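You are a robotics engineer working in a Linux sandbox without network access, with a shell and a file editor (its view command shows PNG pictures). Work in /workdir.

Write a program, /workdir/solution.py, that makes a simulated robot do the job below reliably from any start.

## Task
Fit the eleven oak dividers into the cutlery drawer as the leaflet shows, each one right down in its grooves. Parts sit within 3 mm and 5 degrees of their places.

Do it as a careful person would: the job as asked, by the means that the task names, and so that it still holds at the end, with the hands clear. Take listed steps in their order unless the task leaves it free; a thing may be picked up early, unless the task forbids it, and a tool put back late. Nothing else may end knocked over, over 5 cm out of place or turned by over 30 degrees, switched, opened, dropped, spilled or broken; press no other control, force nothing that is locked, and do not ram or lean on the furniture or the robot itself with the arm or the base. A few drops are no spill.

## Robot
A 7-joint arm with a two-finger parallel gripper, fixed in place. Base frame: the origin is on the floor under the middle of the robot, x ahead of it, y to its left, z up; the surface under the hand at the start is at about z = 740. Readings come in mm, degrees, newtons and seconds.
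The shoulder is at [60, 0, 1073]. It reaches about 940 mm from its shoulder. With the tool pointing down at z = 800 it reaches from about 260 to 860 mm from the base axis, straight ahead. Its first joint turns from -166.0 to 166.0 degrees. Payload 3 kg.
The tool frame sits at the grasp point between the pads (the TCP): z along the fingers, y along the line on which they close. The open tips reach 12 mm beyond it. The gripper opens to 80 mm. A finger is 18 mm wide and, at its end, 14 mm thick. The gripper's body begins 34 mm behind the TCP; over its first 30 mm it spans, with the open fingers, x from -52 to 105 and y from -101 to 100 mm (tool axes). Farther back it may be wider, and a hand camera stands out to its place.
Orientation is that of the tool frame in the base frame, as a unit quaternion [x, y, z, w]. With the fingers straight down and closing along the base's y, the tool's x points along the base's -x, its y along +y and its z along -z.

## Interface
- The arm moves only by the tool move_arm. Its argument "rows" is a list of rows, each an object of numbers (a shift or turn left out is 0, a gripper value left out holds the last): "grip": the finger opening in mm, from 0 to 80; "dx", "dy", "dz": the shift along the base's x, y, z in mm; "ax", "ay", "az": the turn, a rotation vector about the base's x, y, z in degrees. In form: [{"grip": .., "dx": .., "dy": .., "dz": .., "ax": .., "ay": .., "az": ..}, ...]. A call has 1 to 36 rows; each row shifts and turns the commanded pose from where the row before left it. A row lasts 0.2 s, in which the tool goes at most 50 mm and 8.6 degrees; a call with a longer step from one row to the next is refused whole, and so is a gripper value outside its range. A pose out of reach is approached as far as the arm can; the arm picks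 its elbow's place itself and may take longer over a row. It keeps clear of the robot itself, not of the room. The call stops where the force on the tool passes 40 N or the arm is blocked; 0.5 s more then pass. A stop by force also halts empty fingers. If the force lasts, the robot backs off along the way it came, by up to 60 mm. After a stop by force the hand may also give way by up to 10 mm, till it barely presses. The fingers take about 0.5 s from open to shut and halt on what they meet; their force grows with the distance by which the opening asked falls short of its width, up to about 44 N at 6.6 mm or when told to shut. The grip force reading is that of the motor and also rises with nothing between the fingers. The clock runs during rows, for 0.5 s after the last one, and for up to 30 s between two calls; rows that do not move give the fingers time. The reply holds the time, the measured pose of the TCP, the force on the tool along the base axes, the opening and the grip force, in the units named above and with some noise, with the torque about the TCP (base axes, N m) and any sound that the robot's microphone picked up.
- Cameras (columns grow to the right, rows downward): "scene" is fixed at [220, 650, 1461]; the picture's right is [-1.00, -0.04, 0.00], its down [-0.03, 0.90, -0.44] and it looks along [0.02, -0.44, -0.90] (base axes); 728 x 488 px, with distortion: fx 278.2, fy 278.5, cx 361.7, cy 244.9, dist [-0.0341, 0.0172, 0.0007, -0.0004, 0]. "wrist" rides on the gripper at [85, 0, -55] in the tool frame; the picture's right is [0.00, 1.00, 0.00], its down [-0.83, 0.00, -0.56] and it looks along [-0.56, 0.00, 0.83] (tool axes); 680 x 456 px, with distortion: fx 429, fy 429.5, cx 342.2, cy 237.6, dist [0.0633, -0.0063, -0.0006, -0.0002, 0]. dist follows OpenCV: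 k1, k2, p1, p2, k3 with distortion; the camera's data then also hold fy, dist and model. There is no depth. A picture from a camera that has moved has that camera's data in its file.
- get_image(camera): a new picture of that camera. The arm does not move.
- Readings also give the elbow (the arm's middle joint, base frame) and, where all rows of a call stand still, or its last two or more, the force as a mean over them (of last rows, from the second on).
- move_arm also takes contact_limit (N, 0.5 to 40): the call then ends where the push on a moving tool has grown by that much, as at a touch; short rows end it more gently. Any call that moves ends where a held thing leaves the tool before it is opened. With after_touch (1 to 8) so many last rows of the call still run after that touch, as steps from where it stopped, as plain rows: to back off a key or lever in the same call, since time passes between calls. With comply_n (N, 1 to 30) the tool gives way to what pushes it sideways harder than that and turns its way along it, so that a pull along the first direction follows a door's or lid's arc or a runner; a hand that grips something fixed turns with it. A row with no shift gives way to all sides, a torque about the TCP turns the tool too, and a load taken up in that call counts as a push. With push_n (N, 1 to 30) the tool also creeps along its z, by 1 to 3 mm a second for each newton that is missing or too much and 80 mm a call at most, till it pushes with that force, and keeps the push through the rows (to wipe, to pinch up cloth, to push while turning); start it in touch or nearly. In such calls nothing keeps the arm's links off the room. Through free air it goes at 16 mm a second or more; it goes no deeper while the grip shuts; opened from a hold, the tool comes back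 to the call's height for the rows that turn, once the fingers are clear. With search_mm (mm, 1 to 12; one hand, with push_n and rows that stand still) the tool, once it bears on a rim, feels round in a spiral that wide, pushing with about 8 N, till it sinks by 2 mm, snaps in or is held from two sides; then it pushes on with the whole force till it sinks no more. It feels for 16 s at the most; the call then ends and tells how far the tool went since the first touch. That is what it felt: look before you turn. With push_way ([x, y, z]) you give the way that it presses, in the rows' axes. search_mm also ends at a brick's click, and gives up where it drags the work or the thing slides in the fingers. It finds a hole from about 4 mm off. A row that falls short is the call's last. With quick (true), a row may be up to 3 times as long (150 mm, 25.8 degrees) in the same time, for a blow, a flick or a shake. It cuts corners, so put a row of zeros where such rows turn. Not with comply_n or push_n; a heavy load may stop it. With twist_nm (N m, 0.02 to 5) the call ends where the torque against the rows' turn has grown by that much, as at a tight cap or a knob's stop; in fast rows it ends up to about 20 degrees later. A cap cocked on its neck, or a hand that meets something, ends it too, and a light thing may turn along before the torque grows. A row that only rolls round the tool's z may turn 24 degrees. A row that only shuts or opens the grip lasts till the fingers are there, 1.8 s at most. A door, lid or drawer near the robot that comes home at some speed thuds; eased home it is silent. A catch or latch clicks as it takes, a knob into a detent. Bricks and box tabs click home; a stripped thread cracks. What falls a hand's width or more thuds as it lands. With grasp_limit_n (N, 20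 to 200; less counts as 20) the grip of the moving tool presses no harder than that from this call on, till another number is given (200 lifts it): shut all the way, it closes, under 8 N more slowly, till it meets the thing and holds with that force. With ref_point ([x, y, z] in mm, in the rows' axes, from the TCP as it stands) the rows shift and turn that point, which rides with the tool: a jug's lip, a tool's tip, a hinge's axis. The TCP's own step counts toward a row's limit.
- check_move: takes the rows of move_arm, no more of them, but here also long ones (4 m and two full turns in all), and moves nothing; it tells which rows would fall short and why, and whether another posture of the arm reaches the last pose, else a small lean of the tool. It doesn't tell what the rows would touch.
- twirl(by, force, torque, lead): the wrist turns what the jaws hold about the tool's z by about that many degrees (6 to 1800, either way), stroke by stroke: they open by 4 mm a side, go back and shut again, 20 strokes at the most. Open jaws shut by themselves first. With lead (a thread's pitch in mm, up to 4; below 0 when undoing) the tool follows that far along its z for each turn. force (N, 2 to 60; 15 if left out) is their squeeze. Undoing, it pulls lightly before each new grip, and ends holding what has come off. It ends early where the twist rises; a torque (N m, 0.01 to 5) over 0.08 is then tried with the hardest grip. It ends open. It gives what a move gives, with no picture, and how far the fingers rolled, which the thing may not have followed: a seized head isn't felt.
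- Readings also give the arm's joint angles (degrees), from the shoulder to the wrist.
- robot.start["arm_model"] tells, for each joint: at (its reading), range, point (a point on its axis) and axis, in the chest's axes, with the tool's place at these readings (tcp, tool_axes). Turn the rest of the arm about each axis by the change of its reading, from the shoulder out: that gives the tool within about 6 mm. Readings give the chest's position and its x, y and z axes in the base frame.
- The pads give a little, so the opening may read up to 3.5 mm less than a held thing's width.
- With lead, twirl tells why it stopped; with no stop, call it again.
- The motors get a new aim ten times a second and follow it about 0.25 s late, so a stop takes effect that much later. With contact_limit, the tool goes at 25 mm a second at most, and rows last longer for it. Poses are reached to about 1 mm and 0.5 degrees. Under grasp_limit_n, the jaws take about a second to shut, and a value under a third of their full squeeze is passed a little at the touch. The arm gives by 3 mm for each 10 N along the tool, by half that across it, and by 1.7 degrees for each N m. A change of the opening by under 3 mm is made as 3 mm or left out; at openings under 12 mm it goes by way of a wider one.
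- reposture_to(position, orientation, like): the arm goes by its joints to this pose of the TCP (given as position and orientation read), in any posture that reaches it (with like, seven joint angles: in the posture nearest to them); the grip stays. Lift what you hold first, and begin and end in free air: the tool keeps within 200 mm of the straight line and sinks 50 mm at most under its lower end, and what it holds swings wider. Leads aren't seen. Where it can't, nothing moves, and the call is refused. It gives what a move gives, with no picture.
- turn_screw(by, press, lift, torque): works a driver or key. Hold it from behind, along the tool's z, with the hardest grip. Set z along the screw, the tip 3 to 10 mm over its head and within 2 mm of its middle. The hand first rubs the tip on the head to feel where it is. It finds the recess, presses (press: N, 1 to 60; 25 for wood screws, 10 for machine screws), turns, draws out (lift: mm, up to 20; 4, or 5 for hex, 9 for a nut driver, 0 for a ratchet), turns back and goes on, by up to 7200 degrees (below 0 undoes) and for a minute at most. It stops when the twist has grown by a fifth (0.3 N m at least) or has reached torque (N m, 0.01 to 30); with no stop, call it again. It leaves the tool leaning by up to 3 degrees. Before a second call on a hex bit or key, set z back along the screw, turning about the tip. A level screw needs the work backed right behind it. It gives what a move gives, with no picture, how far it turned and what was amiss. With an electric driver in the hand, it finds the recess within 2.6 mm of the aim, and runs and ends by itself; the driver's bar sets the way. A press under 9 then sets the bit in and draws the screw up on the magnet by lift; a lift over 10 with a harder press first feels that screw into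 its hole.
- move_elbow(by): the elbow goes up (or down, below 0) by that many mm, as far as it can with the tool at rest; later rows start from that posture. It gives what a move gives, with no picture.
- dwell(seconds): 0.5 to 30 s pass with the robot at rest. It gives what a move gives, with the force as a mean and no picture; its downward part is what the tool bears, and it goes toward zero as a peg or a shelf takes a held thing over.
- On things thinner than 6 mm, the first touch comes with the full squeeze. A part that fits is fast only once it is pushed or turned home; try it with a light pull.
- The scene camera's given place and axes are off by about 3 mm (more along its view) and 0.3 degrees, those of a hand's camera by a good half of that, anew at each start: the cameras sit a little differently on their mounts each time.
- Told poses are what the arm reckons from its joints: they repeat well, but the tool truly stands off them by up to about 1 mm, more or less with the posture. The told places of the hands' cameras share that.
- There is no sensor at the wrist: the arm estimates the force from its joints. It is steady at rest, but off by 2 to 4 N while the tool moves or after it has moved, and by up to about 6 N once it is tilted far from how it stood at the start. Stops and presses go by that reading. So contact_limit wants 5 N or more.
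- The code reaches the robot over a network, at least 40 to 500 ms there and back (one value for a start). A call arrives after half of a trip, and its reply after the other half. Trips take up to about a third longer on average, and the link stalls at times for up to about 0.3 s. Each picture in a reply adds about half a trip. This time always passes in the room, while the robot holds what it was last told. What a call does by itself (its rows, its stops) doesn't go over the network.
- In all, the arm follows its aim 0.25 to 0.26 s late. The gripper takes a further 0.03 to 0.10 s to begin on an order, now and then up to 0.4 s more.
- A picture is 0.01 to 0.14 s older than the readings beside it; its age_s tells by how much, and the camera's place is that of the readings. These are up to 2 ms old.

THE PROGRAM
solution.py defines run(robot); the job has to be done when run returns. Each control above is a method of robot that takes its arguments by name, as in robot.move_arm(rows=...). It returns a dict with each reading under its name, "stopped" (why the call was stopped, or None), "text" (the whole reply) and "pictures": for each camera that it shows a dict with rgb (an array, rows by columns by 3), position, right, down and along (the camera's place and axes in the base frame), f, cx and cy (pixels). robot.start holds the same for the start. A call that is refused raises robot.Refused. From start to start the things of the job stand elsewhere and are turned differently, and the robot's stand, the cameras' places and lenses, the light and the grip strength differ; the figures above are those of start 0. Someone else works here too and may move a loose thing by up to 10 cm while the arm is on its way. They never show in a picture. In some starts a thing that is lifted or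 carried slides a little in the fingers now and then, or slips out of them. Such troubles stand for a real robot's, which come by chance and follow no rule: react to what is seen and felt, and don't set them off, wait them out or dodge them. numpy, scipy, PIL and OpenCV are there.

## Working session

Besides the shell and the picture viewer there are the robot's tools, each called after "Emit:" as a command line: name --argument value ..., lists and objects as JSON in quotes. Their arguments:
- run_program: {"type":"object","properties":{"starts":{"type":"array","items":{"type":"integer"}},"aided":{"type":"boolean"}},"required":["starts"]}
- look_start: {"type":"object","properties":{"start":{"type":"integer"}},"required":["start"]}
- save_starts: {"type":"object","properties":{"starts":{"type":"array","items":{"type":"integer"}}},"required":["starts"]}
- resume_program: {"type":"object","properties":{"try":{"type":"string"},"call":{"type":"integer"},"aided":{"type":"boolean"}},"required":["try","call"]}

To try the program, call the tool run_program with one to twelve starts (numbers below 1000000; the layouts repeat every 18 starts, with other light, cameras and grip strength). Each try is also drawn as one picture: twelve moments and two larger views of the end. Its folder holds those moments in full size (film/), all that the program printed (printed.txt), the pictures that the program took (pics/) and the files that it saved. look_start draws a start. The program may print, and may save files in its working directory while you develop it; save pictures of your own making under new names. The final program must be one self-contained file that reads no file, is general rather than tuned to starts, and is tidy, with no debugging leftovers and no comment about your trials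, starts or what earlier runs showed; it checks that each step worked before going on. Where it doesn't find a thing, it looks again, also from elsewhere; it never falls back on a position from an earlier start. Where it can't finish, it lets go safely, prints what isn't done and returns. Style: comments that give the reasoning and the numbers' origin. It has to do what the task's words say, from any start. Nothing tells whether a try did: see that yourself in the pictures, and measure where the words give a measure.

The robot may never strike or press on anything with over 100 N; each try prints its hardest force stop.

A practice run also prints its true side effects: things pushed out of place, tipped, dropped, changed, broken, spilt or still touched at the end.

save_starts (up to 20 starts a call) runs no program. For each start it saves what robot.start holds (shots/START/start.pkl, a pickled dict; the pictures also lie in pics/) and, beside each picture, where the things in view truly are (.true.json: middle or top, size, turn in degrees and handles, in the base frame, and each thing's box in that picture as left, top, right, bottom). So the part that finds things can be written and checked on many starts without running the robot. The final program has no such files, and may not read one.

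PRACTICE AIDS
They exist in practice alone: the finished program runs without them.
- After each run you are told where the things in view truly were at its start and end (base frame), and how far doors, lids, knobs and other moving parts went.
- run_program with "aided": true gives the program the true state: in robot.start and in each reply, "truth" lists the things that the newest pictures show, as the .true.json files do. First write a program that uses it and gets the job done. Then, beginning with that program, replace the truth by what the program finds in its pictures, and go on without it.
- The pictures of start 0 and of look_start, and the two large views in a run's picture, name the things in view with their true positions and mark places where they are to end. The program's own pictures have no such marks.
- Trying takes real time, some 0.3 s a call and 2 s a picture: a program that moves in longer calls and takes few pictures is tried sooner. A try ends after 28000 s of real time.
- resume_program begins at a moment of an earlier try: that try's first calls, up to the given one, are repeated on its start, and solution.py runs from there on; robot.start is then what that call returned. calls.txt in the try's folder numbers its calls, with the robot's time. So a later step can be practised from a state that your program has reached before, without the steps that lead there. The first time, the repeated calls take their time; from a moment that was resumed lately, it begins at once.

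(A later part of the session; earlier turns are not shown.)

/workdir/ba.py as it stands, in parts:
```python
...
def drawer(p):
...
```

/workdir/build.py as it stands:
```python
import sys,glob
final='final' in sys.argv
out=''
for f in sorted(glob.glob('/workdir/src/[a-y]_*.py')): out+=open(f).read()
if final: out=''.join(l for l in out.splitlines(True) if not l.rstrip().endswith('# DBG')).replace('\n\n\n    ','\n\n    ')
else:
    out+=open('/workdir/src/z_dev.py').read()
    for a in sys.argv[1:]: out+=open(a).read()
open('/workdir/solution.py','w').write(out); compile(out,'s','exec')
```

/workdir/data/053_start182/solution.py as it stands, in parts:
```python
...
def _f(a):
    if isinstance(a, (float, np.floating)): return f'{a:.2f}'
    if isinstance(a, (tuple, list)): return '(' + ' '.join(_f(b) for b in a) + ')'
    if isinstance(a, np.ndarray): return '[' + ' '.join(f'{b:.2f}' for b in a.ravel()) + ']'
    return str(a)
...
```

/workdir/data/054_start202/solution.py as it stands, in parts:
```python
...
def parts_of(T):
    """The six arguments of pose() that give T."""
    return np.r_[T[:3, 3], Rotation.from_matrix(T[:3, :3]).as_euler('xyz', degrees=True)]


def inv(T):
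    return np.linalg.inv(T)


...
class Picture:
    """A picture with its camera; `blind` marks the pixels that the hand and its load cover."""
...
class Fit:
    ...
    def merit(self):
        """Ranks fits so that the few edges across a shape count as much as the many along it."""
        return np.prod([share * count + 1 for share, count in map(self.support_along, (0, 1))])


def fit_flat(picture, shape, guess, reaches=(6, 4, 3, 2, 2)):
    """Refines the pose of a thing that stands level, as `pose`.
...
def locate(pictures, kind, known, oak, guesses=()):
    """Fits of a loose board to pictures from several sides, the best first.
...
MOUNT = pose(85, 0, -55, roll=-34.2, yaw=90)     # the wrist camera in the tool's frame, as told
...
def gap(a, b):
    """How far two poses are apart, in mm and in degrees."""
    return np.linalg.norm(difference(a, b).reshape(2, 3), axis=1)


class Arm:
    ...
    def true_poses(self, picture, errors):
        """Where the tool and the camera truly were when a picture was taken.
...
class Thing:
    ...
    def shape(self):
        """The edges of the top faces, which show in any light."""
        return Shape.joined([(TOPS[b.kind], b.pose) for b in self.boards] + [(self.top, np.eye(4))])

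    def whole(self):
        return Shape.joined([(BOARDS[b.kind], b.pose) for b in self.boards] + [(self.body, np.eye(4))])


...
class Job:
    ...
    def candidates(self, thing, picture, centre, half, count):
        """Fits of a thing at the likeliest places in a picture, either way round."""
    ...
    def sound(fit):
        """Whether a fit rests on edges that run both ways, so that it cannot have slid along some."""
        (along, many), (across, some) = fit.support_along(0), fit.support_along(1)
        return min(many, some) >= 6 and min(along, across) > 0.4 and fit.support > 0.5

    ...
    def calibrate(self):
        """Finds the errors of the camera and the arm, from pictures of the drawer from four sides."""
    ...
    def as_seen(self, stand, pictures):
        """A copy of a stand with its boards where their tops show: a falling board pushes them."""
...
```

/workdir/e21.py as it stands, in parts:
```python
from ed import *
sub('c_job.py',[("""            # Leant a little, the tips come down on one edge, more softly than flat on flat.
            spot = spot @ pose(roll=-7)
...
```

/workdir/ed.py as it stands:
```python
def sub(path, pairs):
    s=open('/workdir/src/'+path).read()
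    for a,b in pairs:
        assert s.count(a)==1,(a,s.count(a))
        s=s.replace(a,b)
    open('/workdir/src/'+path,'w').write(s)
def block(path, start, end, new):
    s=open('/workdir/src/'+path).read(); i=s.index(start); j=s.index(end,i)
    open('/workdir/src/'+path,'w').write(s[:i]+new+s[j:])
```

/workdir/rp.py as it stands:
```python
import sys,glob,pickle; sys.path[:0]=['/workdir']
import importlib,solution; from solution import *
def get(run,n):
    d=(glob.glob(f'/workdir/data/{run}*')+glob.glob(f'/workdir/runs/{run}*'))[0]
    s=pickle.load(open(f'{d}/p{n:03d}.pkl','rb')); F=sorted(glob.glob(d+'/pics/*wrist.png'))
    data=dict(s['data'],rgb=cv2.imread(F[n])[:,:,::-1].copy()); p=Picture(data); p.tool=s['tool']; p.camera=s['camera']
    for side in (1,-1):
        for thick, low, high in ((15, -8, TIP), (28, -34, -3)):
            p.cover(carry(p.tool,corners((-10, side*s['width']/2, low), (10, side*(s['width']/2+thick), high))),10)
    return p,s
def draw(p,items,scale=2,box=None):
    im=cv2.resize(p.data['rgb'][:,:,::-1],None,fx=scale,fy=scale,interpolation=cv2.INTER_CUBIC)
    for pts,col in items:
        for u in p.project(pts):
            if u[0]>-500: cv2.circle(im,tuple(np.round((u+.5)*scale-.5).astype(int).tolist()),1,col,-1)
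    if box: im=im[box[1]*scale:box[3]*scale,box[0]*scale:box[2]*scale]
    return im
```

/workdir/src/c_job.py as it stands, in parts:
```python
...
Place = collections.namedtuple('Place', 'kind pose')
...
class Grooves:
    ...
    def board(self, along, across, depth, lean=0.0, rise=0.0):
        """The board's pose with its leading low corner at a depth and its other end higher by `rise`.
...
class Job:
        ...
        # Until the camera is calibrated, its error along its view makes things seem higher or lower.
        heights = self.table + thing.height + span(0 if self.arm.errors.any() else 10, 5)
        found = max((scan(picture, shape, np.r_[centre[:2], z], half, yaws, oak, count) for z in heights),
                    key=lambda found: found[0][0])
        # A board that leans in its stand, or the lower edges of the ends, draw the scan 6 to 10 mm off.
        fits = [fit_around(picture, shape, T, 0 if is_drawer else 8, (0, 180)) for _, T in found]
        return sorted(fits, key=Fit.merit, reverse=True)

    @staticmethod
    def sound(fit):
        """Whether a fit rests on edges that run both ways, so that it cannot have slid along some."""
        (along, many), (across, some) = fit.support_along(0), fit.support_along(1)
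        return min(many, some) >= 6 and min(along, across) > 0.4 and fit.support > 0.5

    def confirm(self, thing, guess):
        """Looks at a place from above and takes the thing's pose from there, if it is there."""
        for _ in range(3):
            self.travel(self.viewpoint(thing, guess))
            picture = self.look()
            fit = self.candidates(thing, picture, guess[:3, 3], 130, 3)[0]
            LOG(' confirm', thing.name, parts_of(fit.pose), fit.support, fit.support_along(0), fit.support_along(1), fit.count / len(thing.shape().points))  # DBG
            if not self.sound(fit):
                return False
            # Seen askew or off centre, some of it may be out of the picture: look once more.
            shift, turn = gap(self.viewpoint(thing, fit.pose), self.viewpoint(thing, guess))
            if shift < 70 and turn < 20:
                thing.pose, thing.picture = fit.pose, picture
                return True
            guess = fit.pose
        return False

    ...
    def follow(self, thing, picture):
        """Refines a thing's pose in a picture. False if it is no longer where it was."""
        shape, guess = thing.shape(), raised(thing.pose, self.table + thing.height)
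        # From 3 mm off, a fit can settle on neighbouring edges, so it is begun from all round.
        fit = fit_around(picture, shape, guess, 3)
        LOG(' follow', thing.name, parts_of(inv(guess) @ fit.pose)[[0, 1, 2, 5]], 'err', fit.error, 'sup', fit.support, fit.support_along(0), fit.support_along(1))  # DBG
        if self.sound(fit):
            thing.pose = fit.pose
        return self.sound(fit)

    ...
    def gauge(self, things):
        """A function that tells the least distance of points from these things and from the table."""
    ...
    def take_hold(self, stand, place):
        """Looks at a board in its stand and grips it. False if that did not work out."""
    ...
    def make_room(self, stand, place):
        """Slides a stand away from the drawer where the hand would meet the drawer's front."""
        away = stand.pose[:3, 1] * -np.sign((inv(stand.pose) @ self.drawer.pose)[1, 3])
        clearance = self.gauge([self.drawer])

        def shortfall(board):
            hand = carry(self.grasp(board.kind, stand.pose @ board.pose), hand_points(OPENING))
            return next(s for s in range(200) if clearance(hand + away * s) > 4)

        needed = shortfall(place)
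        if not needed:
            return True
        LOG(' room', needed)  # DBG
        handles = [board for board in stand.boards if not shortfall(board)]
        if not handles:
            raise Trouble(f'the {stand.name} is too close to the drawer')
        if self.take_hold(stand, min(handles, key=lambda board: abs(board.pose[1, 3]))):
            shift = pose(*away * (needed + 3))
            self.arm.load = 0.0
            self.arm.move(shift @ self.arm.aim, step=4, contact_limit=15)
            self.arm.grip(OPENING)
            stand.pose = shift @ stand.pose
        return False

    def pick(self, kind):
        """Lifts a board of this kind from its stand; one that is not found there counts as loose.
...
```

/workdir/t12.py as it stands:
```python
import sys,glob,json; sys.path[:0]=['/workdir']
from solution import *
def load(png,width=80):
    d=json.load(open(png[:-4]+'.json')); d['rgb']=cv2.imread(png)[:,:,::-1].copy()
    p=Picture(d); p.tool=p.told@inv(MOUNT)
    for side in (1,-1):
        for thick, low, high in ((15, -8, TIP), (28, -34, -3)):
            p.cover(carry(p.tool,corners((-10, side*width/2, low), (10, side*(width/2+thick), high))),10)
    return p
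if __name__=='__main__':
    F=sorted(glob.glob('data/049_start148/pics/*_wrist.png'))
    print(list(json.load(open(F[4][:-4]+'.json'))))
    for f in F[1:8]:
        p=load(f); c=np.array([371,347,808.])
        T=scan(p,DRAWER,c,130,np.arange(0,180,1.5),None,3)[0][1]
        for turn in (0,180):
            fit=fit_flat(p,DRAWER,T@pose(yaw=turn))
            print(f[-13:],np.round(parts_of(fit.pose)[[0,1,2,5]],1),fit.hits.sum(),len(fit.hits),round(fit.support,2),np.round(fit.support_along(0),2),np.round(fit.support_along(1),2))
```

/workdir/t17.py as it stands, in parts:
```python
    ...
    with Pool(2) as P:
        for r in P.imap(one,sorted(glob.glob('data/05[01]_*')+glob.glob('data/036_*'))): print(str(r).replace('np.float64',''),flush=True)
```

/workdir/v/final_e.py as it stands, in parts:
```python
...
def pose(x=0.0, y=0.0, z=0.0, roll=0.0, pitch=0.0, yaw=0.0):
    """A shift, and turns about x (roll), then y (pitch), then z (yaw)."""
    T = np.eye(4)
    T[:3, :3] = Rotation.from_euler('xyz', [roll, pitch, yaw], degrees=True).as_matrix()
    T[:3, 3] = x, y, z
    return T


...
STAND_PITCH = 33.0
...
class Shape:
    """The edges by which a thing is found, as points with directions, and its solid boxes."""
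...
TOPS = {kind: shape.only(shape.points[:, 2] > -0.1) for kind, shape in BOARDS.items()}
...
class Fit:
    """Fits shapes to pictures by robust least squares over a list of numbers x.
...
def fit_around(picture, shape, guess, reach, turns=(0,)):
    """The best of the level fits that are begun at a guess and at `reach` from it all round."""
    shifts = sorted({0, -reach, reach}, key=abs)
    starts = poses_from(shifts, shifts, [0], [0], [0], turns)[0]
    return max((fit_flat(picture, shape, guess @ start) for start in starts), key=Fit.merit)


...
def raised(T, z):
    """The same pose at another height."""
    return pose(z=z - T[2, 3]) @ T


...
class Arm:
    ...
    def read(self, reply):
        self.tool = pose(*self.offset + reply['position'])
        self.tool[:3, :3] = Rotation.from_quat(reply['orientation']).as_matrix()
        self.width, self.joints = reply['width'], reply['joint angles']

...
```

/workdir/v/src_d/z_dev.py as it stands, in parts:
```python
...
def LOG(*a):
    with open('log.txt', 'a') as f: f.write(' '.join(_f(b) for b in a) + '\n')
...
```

View /workdir/pics/sheet.png

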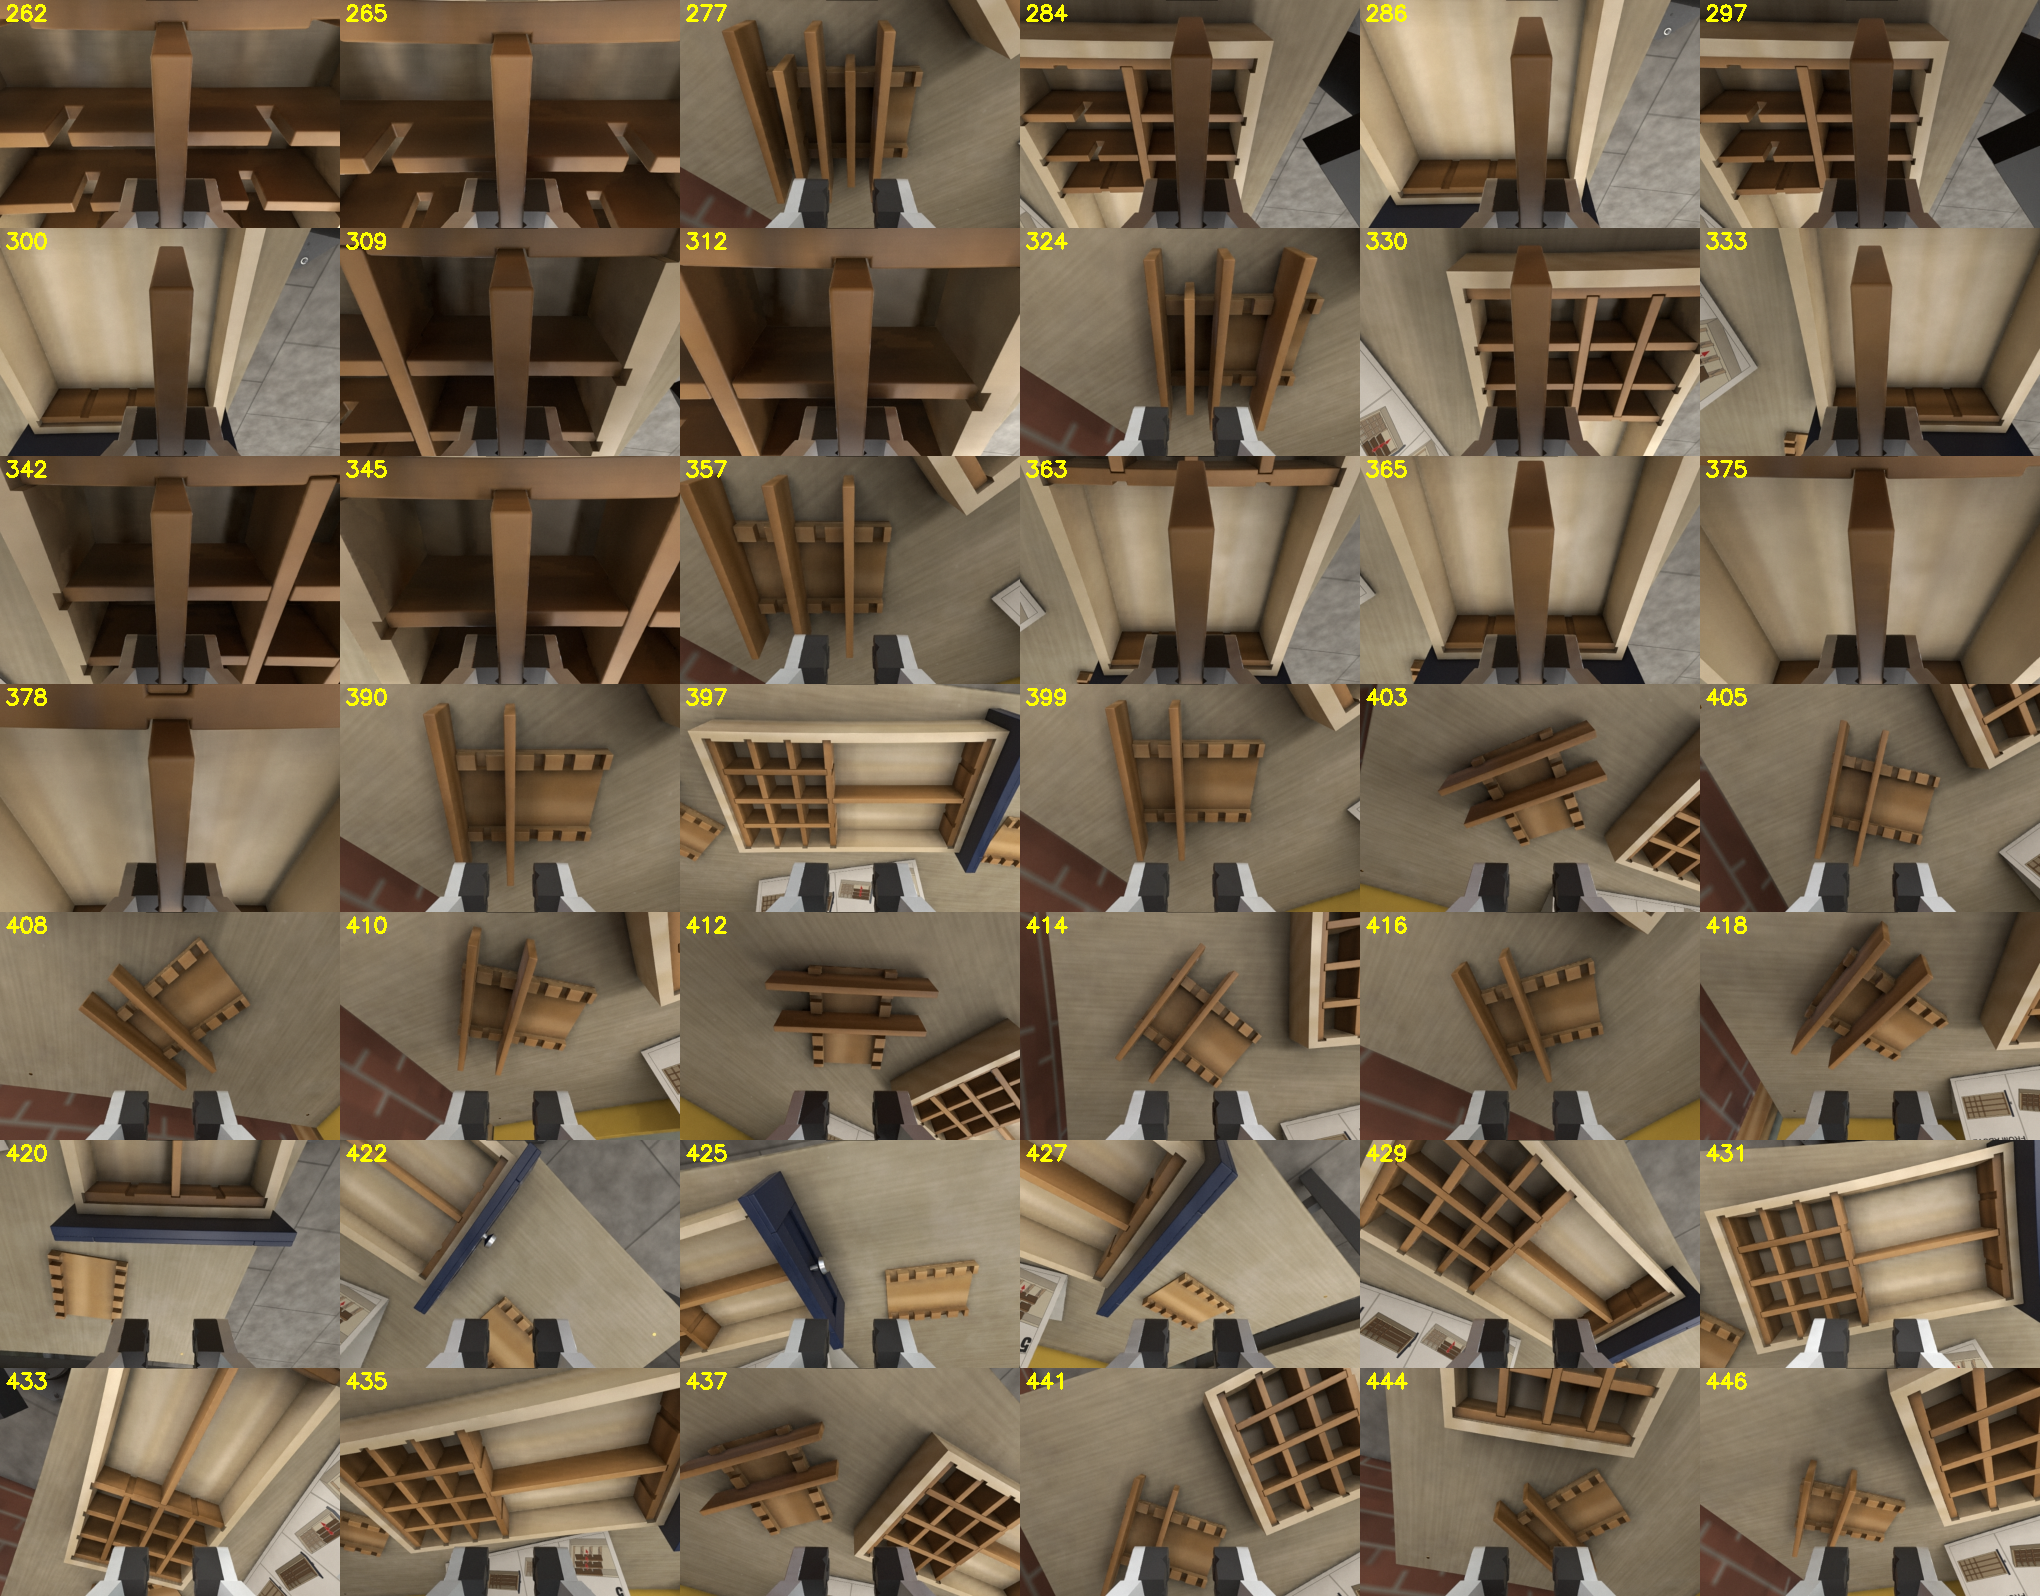

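```bash
cd /workdir; python build.py; cat > t19.py <<'E'
import sys,glob,json,pickle; sys.path[:0]=['/workdir']
from t12 import *
import solution
solution.LOG=lambda *a: print(' '.join(solution._f(b) for b in a)[:400])
st=pickle.load(open('shots/11/start.pkl','rb'))
class R: start=st
job=Job(R())
d='data/054_start209/pics/'
F=sorted(glob.glob(d+'*_wrist.png'))
D=[]
for f in F[1:12]:
    x=json.load(open(f[:-4]+'.json')); x['rgb']=cv2.imread(f)[:,:,::-1].copy()
    D.append((Picture(x).told@inv(MOUNT),x))
R.get_image=lambda s,camera:{'pictures':{'wrist':min(D,key=lambda t:gap(t[0],job.arm.aim)@(1,4))[1]}}
def travel(T): job.arm.aim=T
job.travel=travel
solution.KEEP=lambda *a:None
job.calibrate()
def pic(n):
    p=load(d+f'{n}_wrist.png',20); p.tool,p.camera=job.arm.true_poses(p,job.arm.errors); return p
stand=job.stands[1]; plain=[b for b in stand.boards if b.kind=='plain divider']
stand.boards=plain[:2]
f=job.candidates(stand,pic(390),np.array([670,260,0.]),130,3)[0]; print('two',parts_of(f.pose),f.support); T0=stand.pose=f.pose
stand.boards=plain[:1]
for f in job.candidates(stand,pic(399),T0[:3,3],130,3): print('one',parts_of(inv(T0)@f.pose),f.hits.sum(),f.merit(),f.support,job.sound(f))
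f=fit_flat(pic(399),stand.shape(),T0); print('at old',parts_of(inv(T0)@f.pose),f.hits.sum(),f.merit(),f.support)
stand.pose=job.candidates(stand,pic(399),T0[:3,3],130,3)[0].pose
for ns in ((403,405,408,410),(412,414,416,418)):
    P=[pic(n) for n in ns]
    scene=[job.as_seen(stand,P)]
    fits=locate(P,'plain divider',[(t.whole(),t.pose) for t in scene],job.oak-.05,[T0@plain[1].pose])
    print([(np.round(parts_of(inv(T0)@f.pose),1),f.hits.sum(),round(f.support,2),round(f.depth,1)) for f in fits[:3]])
E
python t19.py 2>&1 | sed 's/np.float64//g' | cut -c1-420 | tail -16
```

```text
 find drawer (([306.50 425.16 -37.48] 712 0.98) ([305.15 427.07 -37.48] 543 0.96) ([278.37 446.73 -37.47] 449 0.58) ([513.71 644.17 153.72] 304 0.33) ([706.51 62.65 -135.53] 285 0.29) ([669.67 99.86 -135.51] 252 0.26))
 confirm drawer [305.15 426.03 810.25 0.00 0.00 -37.48] 0.99 (1.00 572) (0.98 434) 0.92
calib [0.85 2.04 3.68 0.02 0.05 -0.03 0.08 0.17 -1.66 3.17 -2.51 0.03] [0.17 0.15 0.10 0.02 0.03 0.03 0.01 0.02 0.11 0.08 0.10 0.03] 0.98 (([-0.02 -0.24 0.03 -0.00] 0.99) ([-0.00 0.04 0.09 0.00] 0.97) ([-0.03 0.02 -0.21 0.02] 0.99) ([0.02 0.02 0.15 -0.00] 0.98) ([-0.01 0.03 0.03 -0.01] 0.97))
two [671.58 262.   795.38   0.     0.     8.82] 0.9838998211091234
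one [-0.13 66.32 -0.34  0.    0.    0.36] 307 22148.0 0.6587982832618026 True
one [-18.39  66.29  -0.16   0.     0.     0.61] 209 9324.0 0.44849785407725323 False
one [17.7  66.55 -0.19  0.    0.    0.51] 194 8004.0 0.41630901287553645 False
at old [-0.04  0.21 -0.1   0.    0.    0.01] 403 37700.0 0.930715935334873
 follow stand of lengthwise boards [0.20 -0.19 -0.23 -0.09] err [0.14 0.08 0.48 0.07] sup 0.70 (0.73 302) (0.64 160)
[]
 follow stand of lengthwise boards [-0.34 0.11 -0.11 0.10] err [0.14 0.11 0.50 0.07] sup 0.80 (0.82 265) (0.77 123)
[]
```

```bash
cd /workdir; cat > e22.py <<'E'
from ed import *
sub('c_job.py',[('''    @staticmethod
    def sound(fit):''','''    def refit(self, thing, picture, guess):
        """The fit of a thing where it is expected."""
        # From 3 mm off, a fit can settle on neighbouring edges, so it is begun from all round.
        return fit_around(picture, thing.shape(), raised(guess, self.table + thing.height), 3)

    @staticmethod
    def sound(fit):'''),
("""            fit = self.candidates(thing, picture, guess[:3, 3], 130, 3)[0]
""","""            # A stray board in a stand can lead the scan astray by whole slots, so the guess competes.
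            fit = max(*self.candidates(thing, picture, guess[:3, 3], 130, 3),
                      self.refit(thing, picture, guess), key=Fit.merit)
"""),
("""        shape, guess = thing.shape(), raised(thing.pose, self.table + thing.height)
        # From 3 mm off, a fit can settle on neighbouring edges, so it is begun from all round.
        fit = fit_around(picture, shape, guess, 3)
        LOG(' follow', thing.name, parts_of(inv(guess) @ fit.pose)""","""        fit = self.refit(thing, picture, thing.pose)
        LOG(' follow', thing.name, parts_of(inv(thing.pose) @ fit.pose)""")])
E
python e22.py && python build.py && cat > t20.py <<'E'
"""The model lacks one board that is in the picture; the guess is off by a shove."""
import os; os.environ['OMP_NUM_THREADS']=os.environ['OPENBLAS_NUM_THREADS']='1'
from rp import *
import re,collections
from multiprocessing import Pool
cv2.setNumThreads(1)
st=pickle.load(open('shots/2/start.pkl','rb'))
class R: start=st
def one(d):
    run=d.split('/')[-1]; out=[]; L=open(d+'/log.txt').read().split('\n')
    for k,l in enumerate(L):
        if not l.startswith(' board '): continue
        n=int([x for x in L[:k] if x.startswith('  PIC')][-1].split()[1])
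        p,s=get(run,n); _,s2=get(run,n+1)
        for i in (1,2):
            if len(s2['things'][i][1])!=len(s['things'][i][1])-1 or not s2['things'][i][1]: continue
            T=s2['things'][i][0]
            job=Job(R()); job.arm.errors=s['errors']; job.oak=s['oak']; job.table=s['table']
            stand=job.stands[i-1]; stand.boards=[Place(*b) for b in s2['things'][i][1]]
            ok=lambda f: bool(np.abs(parts_of(inv(T)@f.pose)[:2]).max()<3 and job.sound(f))
            C=job.candidates(stand,p,T[:3,3],130,3); C6=job.candidates(stand,p,T[:3,3],130,6)
            r=[ok(C[0]),ok(C6[0])]
            for off in (pose(),pose(3,-2,yaw=2)):
                r.append(ok(max(C[0],job.refit(stand,p,T@off),key=Fit.merit)))
            out.append(((i,len(stand.boards)),r))
    return out
if __name__=='__main__':
    S=collections.defaultdict(list)
    with Pool(2) as P:
        for out in P.imap(one,sorted(glob.glob('data/053_*'))):
            for k,r in out: S[k].append(r)
    for k in sorted(S): print(k,len(S[k]),np.sum(S[k],0))
E
time python t20.py
```

```text
(1, 1) 12 [12 12 12 12]
(1, 2) 12 [12 12 12 12]
(1, 3) 12 [7 6 7 7]
(1, 4) 12 [12 12 12 12]
(2, 1) 12 [ 0  2 12 12]
(2, 2) 12 [12 12 12 12]
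(2, 3) 12 [12 12 12 12]
(2, 4) 12 [12 12 12 12]
(2, 5) 12 [12 11 12 12]
real	3m27.920s
user	6m11.094s
sys	0m1.284s
```

```bash
cd /workdir; sed -e "s/^            T=s2\['things'\]\[i\]\[0\]/            if (i,len(s2['things'][i][1]))!=(1,3): continue\n&/" -e "s/^            out.append.*/            g=job.refit(stand,p,T); print(run,n,[b.pose[1,3] for b in stand.boards],[b[1][1,3] for b in s['things'][i][1]],[(np.round(parts_of(inv(T)@f.pose)[[0,1,5]]).tolist(),int(f.merit()),round(f.support,2),bool(job.sound(f))) for f in (C[0],g)],flush=True)/" -e "s/; C6=.*/; C6=C/" t20.py > t21.py; python t21.py | sed 's/np.float64//g'
```

```text
053_start182 16 [(-33.0), (0.0), (66.0)] [(-33.0), (0.0), (33.0), (66.0)] [([-0.0, 33.0, 180.0], 32472, (0.76), True), ([0.0, 0.0, 0.0], 28380, (0.73), True)]
053_start190 15 [(-33.0), (0.0), (66.0)] [(-33.0), (0.0), (33.0), (66.0)] [([-0.0, 0.0, 0.0], 35595, (0.9), True), ([-0.0, 0.0, 0.0], 35595, (0.9), True)]
053_start192 15 [(-33.0), (0.0), (66.0)] [(-33.0), (0.0), (33.0), (66.0)] [([-0.0, -0.0, 0.0], 39536, (0.93), True), ([-0.0, -0.0, 0.0], 39648, (0.93), True)]
053_start193 18 [(-33.0), (0.0), (66.0)] [(-33.0), (0.0), (33.0), (66.0)] [([0.0, -0.0, -0.0], 39760, (0.95), True), ([0.0, -0.0, -0.0], 39760, (0.95), True)]
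053_start194 14 [(-33.0), (0.0), (66.0)] [(-33.0), (0.0), (33.0), (66.0)] [([-0.0, -0.0, -0.0], 41890, (0.94), True), ([-0.0, -0.0, -0.0], 41890, (0.94), True)]
053_start195 15 [(-33.0), (0.0), (66.0)] [(-33.0), (0.0), (33.0), (66.0)] [([0.0, -0.0, -0.0], 40115, (0.94), True), ([0.0, -0.0, -0.0], 40115, (0.94), True)]
053_start196 16 [(-33.0), (0.0), (66.0)] [(-33.0), (0.0), (33.0), (66.0)] [([-0.0, 33.0, 180.0], 35203, (0.78), True), ([-0.0, 0.0, -0.0], 29279, (0.74), True)]
053_start197 27 [(-33.0), (0.0), (66.0)] [(-33.0), (0.0), (33.0), (66.0)] [([-0.0, 33.0, 180.0], 36540, (0.81), True), ([-0.0, 0.0, -0.0], 29812, (0.74), True)]
053_start198 16 [(-33.0), (0.0), (66.0)] [(-33.0), (0.0), (33.0), (66.0)] [([-0.0, 33.0, 180.0], 36915, (0.81), True), ([-0.0, -0.0, -0.0], 30562, (0.76), True)]
053_start199 15 [(-33.0), (0.0), (66.0)] [(-33.0), (0.0), (33.0), (66.0)] [([-0.0, -0.0, -0.0], 35805, (0.9), True), ([-0.0, -0.0, -0.0], 35805, (0.9), True)]
053_start200 16 [(-33.0), (0.0), (66.0)] [(-33.0), (0.0), (33.0), (66.0)] [([-0.0, 33.0, 180.0], 34608, (0.79), True), ([-0.0, -0.0, -0.0], 28635, (0.74), True)]
053_start201 16 [(-33.0), (0.0), (66.0)] [(-33.0), (0.0), (33.0), (66.0)] [([0.0, 0.0, 0.0], 29070, (0.74), True), ([0.0, 0.0, 0.0], 29184, (0.74), True)]
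```

```bash
cd /workdir; cat > t22.py <<'E'
from rp import *
st=pickle.load(open('shots/2/start.pkl','rb'))
class R: start=st
for run,n,i in (('053_start182',16,1),('053_start196',16,1),('053_start198',16,1),('053_start192',15,1),('036_start140',55,2),('050_start158',66,2),('053_start190',41,2)):
    p,s=get(run,n); _,s2=get(run,n+1); T=s2['things'][i][0]
    job=Job(R()); stand=job.stands[i-1]; stand.boards=[Place(*b) for b in s['things'][i][1]]
    c=fit_around(p,Shape(stand.top.points,stand.top.along,stand.shape().boxes),T,2)
    print(run,n,'combs',parts_of(inv(T)@c.pose)[[0,1,2,5]],round(c.support,2))
    for b in stand.boards:
        f=fit_flat(p,TOPS[b.kind],T@b.pose); print('    ',b.kind[:5],b.pose[1,3],parts_of(inv(c.pose@b.pose)@f.pose)[[0,1,2,5]],round(f.support,2))
E
python t22.py
```

```text
053_start182 16 combs [-0.04  0.24  0.06  0.02] 0.88
     three -33.0 [ 0.25 -0.49 -0.53 -0.03] 0.98
     groov 0.0 [ 0.56  1.02 -0.18 -0.09] 0.95
     end l 33.0 [-0.03 -0.34  0.09 -0.08] 0.98
     three 66.0 [ 0.25 -0.14 -0.5  -0.02] 0.96
053_start196 16 combs [ 0.09  0.24 -0.02 -0.11] 0.88
     three -33.0 [ 0.08 -0.47 -0.35  0.05] 0.98
     groov 0.0 [ 0.17  1.08 -0.19  0.04] 0.99
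     end l 33.0 [-0.12 -0.28  0.03  0.15] 0.99
     three 66.0 [-0.21 -0.14 -0.27  0.09] 1.0
053_start198 16 combs [ 0.15 -0.01 -0.23 -0.05] 0.89
     three -33.0 [ 0.13 -0.24 -0.12  0.02] 0.98
     groov 0.0 [-0.36  1.29  0.06 -0.02] 0.98
     end l 33.0 [-0.05  0.01  0.15  0.06] 1.0
     three 66.0 [ 0.06  0.1  -0.31  0.01] 1.0
053_start192 15 combs [-0.1   0.08  0.17  0.05] 0.83
     three -33.0 [ 0.47 -0.3  -0.78 -0.08] 0.96
     groov 0.0 [ 0.5  -0.23 -0.73 -0.06] 0.99
     end l 33.0 [ 0.49 -0.06 -0.52 -0.05] 0.94
     three 66.0 [ 0.58  0.1  -0.95 -0.08] 0.99
036_start140 55 combs [-0.15  0.19  0.26  0.11] 0.94
     plain -82.5 [ 1.05  0.69 -0.27  0.15] 0.95
     plain -16.5 [-0.61 -0.91  0.11 -0.19] 0.99
050_start158 66 combs [-0.54  0.04  0.76 -0.05] 0.8
     plain -82.5 [ 1.26  0.35 -0.67  0.15] 0.95
     plain -16.5 [ 0.57 -0.95 -0.3  -0.09] 0.97
053_start190 41 combs [ 0.23 -0.29 -0.35  0.09] 0.85
     plain -82.5 [-0.38  0.75  1.02 -0.05] 0.97
     two-s -49.5 [-0.43  0.37  0.61 -0.01] 1.0
     plain -16.5 [ 0.35 -0.86  0.54 -0.09] 1.0
     two-s 16.5 [-0.36  0.17  0.47 -0.06] 1.0
     plain 49.5 [-0.2   0.58  0.08 -0.11] 1.0
```

```bash
cd /workdir; cat > e23.py <<'E'
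from ed import *
sub('c_job.py',[('''    def refit(self, thing, picture, guess):
        """The fit of a thing where it is expected."""
        # From 3 mm off, a fit can settle on neighbouring edges, so it is begun from all round.
        return fit_around(picture, thing.shape(), raised(guess, self.table + thing.height), 3)
''','''    def refit(self, thing, picture):
        """The fit of a thing where it last was."""
        # From 3 mm off, a fit can settle on neighbouring edges, so it is begun from all round.
        return fit_around(picture, thing.shape(), raised(thing.pose, self.table + thing.height), 3)
'''),
("""            # A stray board in a stand can lead the scan astray by whole slots, so the guess competes.
            fit = max(*self.candidates(thing, picture, guess[:3, 3], 130, 3),
                      self.refit(thing, picture, guess), key=Fit.merit)
""","""            fit = self.candidates(thing, picture, guess[:3, 3], 130, 3)[0]
            # With a stray board in it, a stand fits about as well when shifted by whole slots. So a
            # thing is taken to have stayed where it was, unless it fits half as well again elsewhere.
            stayed = thing.pose is not None and self.refit(thing, picture)
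            if stayed and self.sound(stayed) and 1.5 * stayed.merit() > fit.merit():
                fit = stayed
"""),
("self.refit(thing, picture, thing.pose)","self.refit(thing, picture)"),
("""        away = stand.pose[:3, 1] * -np.sign((inv(stand.pose) @ self.drawer.pose)[1, 3])
        clearance = self.gauge([self.drawer])
""","""        side = -np.sign((inv(stand.pose) @ self.drawer.pose)[1, 3])
        away, clearance = stand.pose[:3, 1] * side, self.gauge([self.drawer])
"""),
("""        if self.take_hold(stand, min(handles, key=lambda board: abs(board.pose[1, 3]))):
""","""        handle = min(handles, key=lambda board: abs(board.pose[1, 3]))
        if self.take_hold(stand, handle):
"""),
("""            stand.pose = shift @ stand.pose
""","""            stand.pose = shift @ stand.pose
            # That leaves the board against the side of its slot, which is 2 mm wider than it.
            handle.pose[1, 3] = round(2 * handle.pose[1, 3] / STAND_PITCH) * STAND_PITCH / 2 + side
""")])
E
python e23.py && python build.py && python - <<'E'
s=open('/workdir/t20.py').read()
s=s.replace("; C6=job.candidates(stand,p,T[:3,3],130,6)","").replace("r=[ok(C[0]),ok(C6[0])]","r=[ok(C[0])]")
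s=s.replace("r.append(ok(max(C[0],job.refit(stand,p,T@off),key=Fit.merit)))","stand.pose=T@off; g=job.refit(stand,p); r.append(ok(g if job.sound(g) and 1.5*g.merit()>C[0].merit() else C[0]))")
open('/workdir/t20.py','w').write(s)
E
time python t20.py; sed -i 's/^stand.pose=job.candidates(stand,pic(399).*/stand.pose=job.refit(stand,pic(399)).pose/' t19.py; python t19.py 2>&1 | sed 's/np.float64//g' | cut -c1-300 | tail -4
```

```text
(1, 1) 12 [12 12 12]
(1, 2) 12 [12 12 12]
(1, 3) 12 [ 7 12 12]
(1, 4) 12 [12 12 12]
(2, 1) 12 [ 0 12 12]
(2, 2) 12 [12 12 12]
(2, 3) 12 [12 12 12]
(2, 4) 12 [12 12 12]
(2, 5) 12 [12 12 12]
 follow stand of lengthwise boards [0.42 0.02 -0.55 -0.01] err [0.10 0.06 0.28 0.05] sup 0.93 (0.92 299) (0.95 155)
[(array([ -0.5, -16.4,   0.1,   0.1,   0.1,   0.6]), np.int64(911), (0.84), (-5.4)), (array([  -0.6,  -16.3,  -49.9, -179.9,    0.1,    0.6]), np.int64(911), (0.84), (-5.4)), (array([ -0.5, -16.4,   0.1,   0.1,   0.1,   0.6]), np.int64(911), (0.84), (-5.4))]
 follow stand of lengthwise boards [-0.32 -0.01 0.36 0.04] err [0.09 0.06 0.30 0.05] sup 0.90 (0.89 296) (0.93 159)
[(array([ -0.7, -16.3,   0.4,  -0. ,   0.1,   0.5]), np.int64(982), (0.9), (-5.4)), (array([ -0.7, -16.3,   0.4,  -0. ,   0.1,   0.5]), np.int64(981), (0.9), (-5.4)), (array([ -0.8, -16.4, -49.6, 180. ,   0.1,   0.5]), np.int64(981), (0.9), (-5.4))]
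real	1m24.337s
user	2m31.178s
sys	0m0.858s
```

```bash
cd /workdir; python build.py final && cp solution.py v/final_f.py && python -c "import solution" && grep -c -E "DBG|LOG\(|KEEP|pickle|open\(" solution.py; awk 'length>112' solution.py | wc -l; diff v/final_e.py solution.py | grep '^[<>]'
```

```text
0
0
>     def refit(self, thing, picture):
>         """The fit of a thing where it last was."""
>         # From 3 mm off, a fit can settle on neighbouring edges, so it is begun from all round.
>         return fit_around(picture, thing.shape(), raised(thing.pose, self.table + thing.height), 3)
> 
>             # With a stray board in it, a stand fits about as well when shifted by whole slots. So a
>             # thing is taken to have stayed where it was, unless it fits half as well again elsewhere.
>             stayed = thing.pose is not None and self.refit(thing, picture)
>             if stayed and self.sound(stayed) and 1.5 * stayed.merit() > fit.merit():
>                 fit = stayed
<         shape, guess = thing.shape(), raised(thing.pose, self.table + thing.height)
<         # From 3 mm off, a fit can settle on neighbouring edges, so it is begun from all round.
<         fit = fit_around(picture, shape, guess, 3)
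>         fit = self.refit(thing, picture)
<         away = stand.pose[:3, 1] * -np.sign((inv(stand.pose) @ self.drawer.pose)[1, 3])
<         clearance = self.gauge([self.drawer])
>         side = -np.sign((inv(stand.pose) @ self.drawer.pose)[1, 3])
>         away, clearance = stand.pose[:3, 1] * side, self.gauge([self.drawer])
<         if self.take_hold(stand, min(handles, key=lambda board: abs(board.pose[1, 3]))):
>         handle = min(handles, key=lambda board: abs(board.pose[1, 3]))
>         if self.take_hold(stand, handle):
>             # That leaves the board against the side of its slot, which is 2 mm wider than it.
>             handle.pose[1, 3] = round(2 * handle.pose[1, 3] / STAND_PITCH) * STAND_PITCH / 2 + side
```

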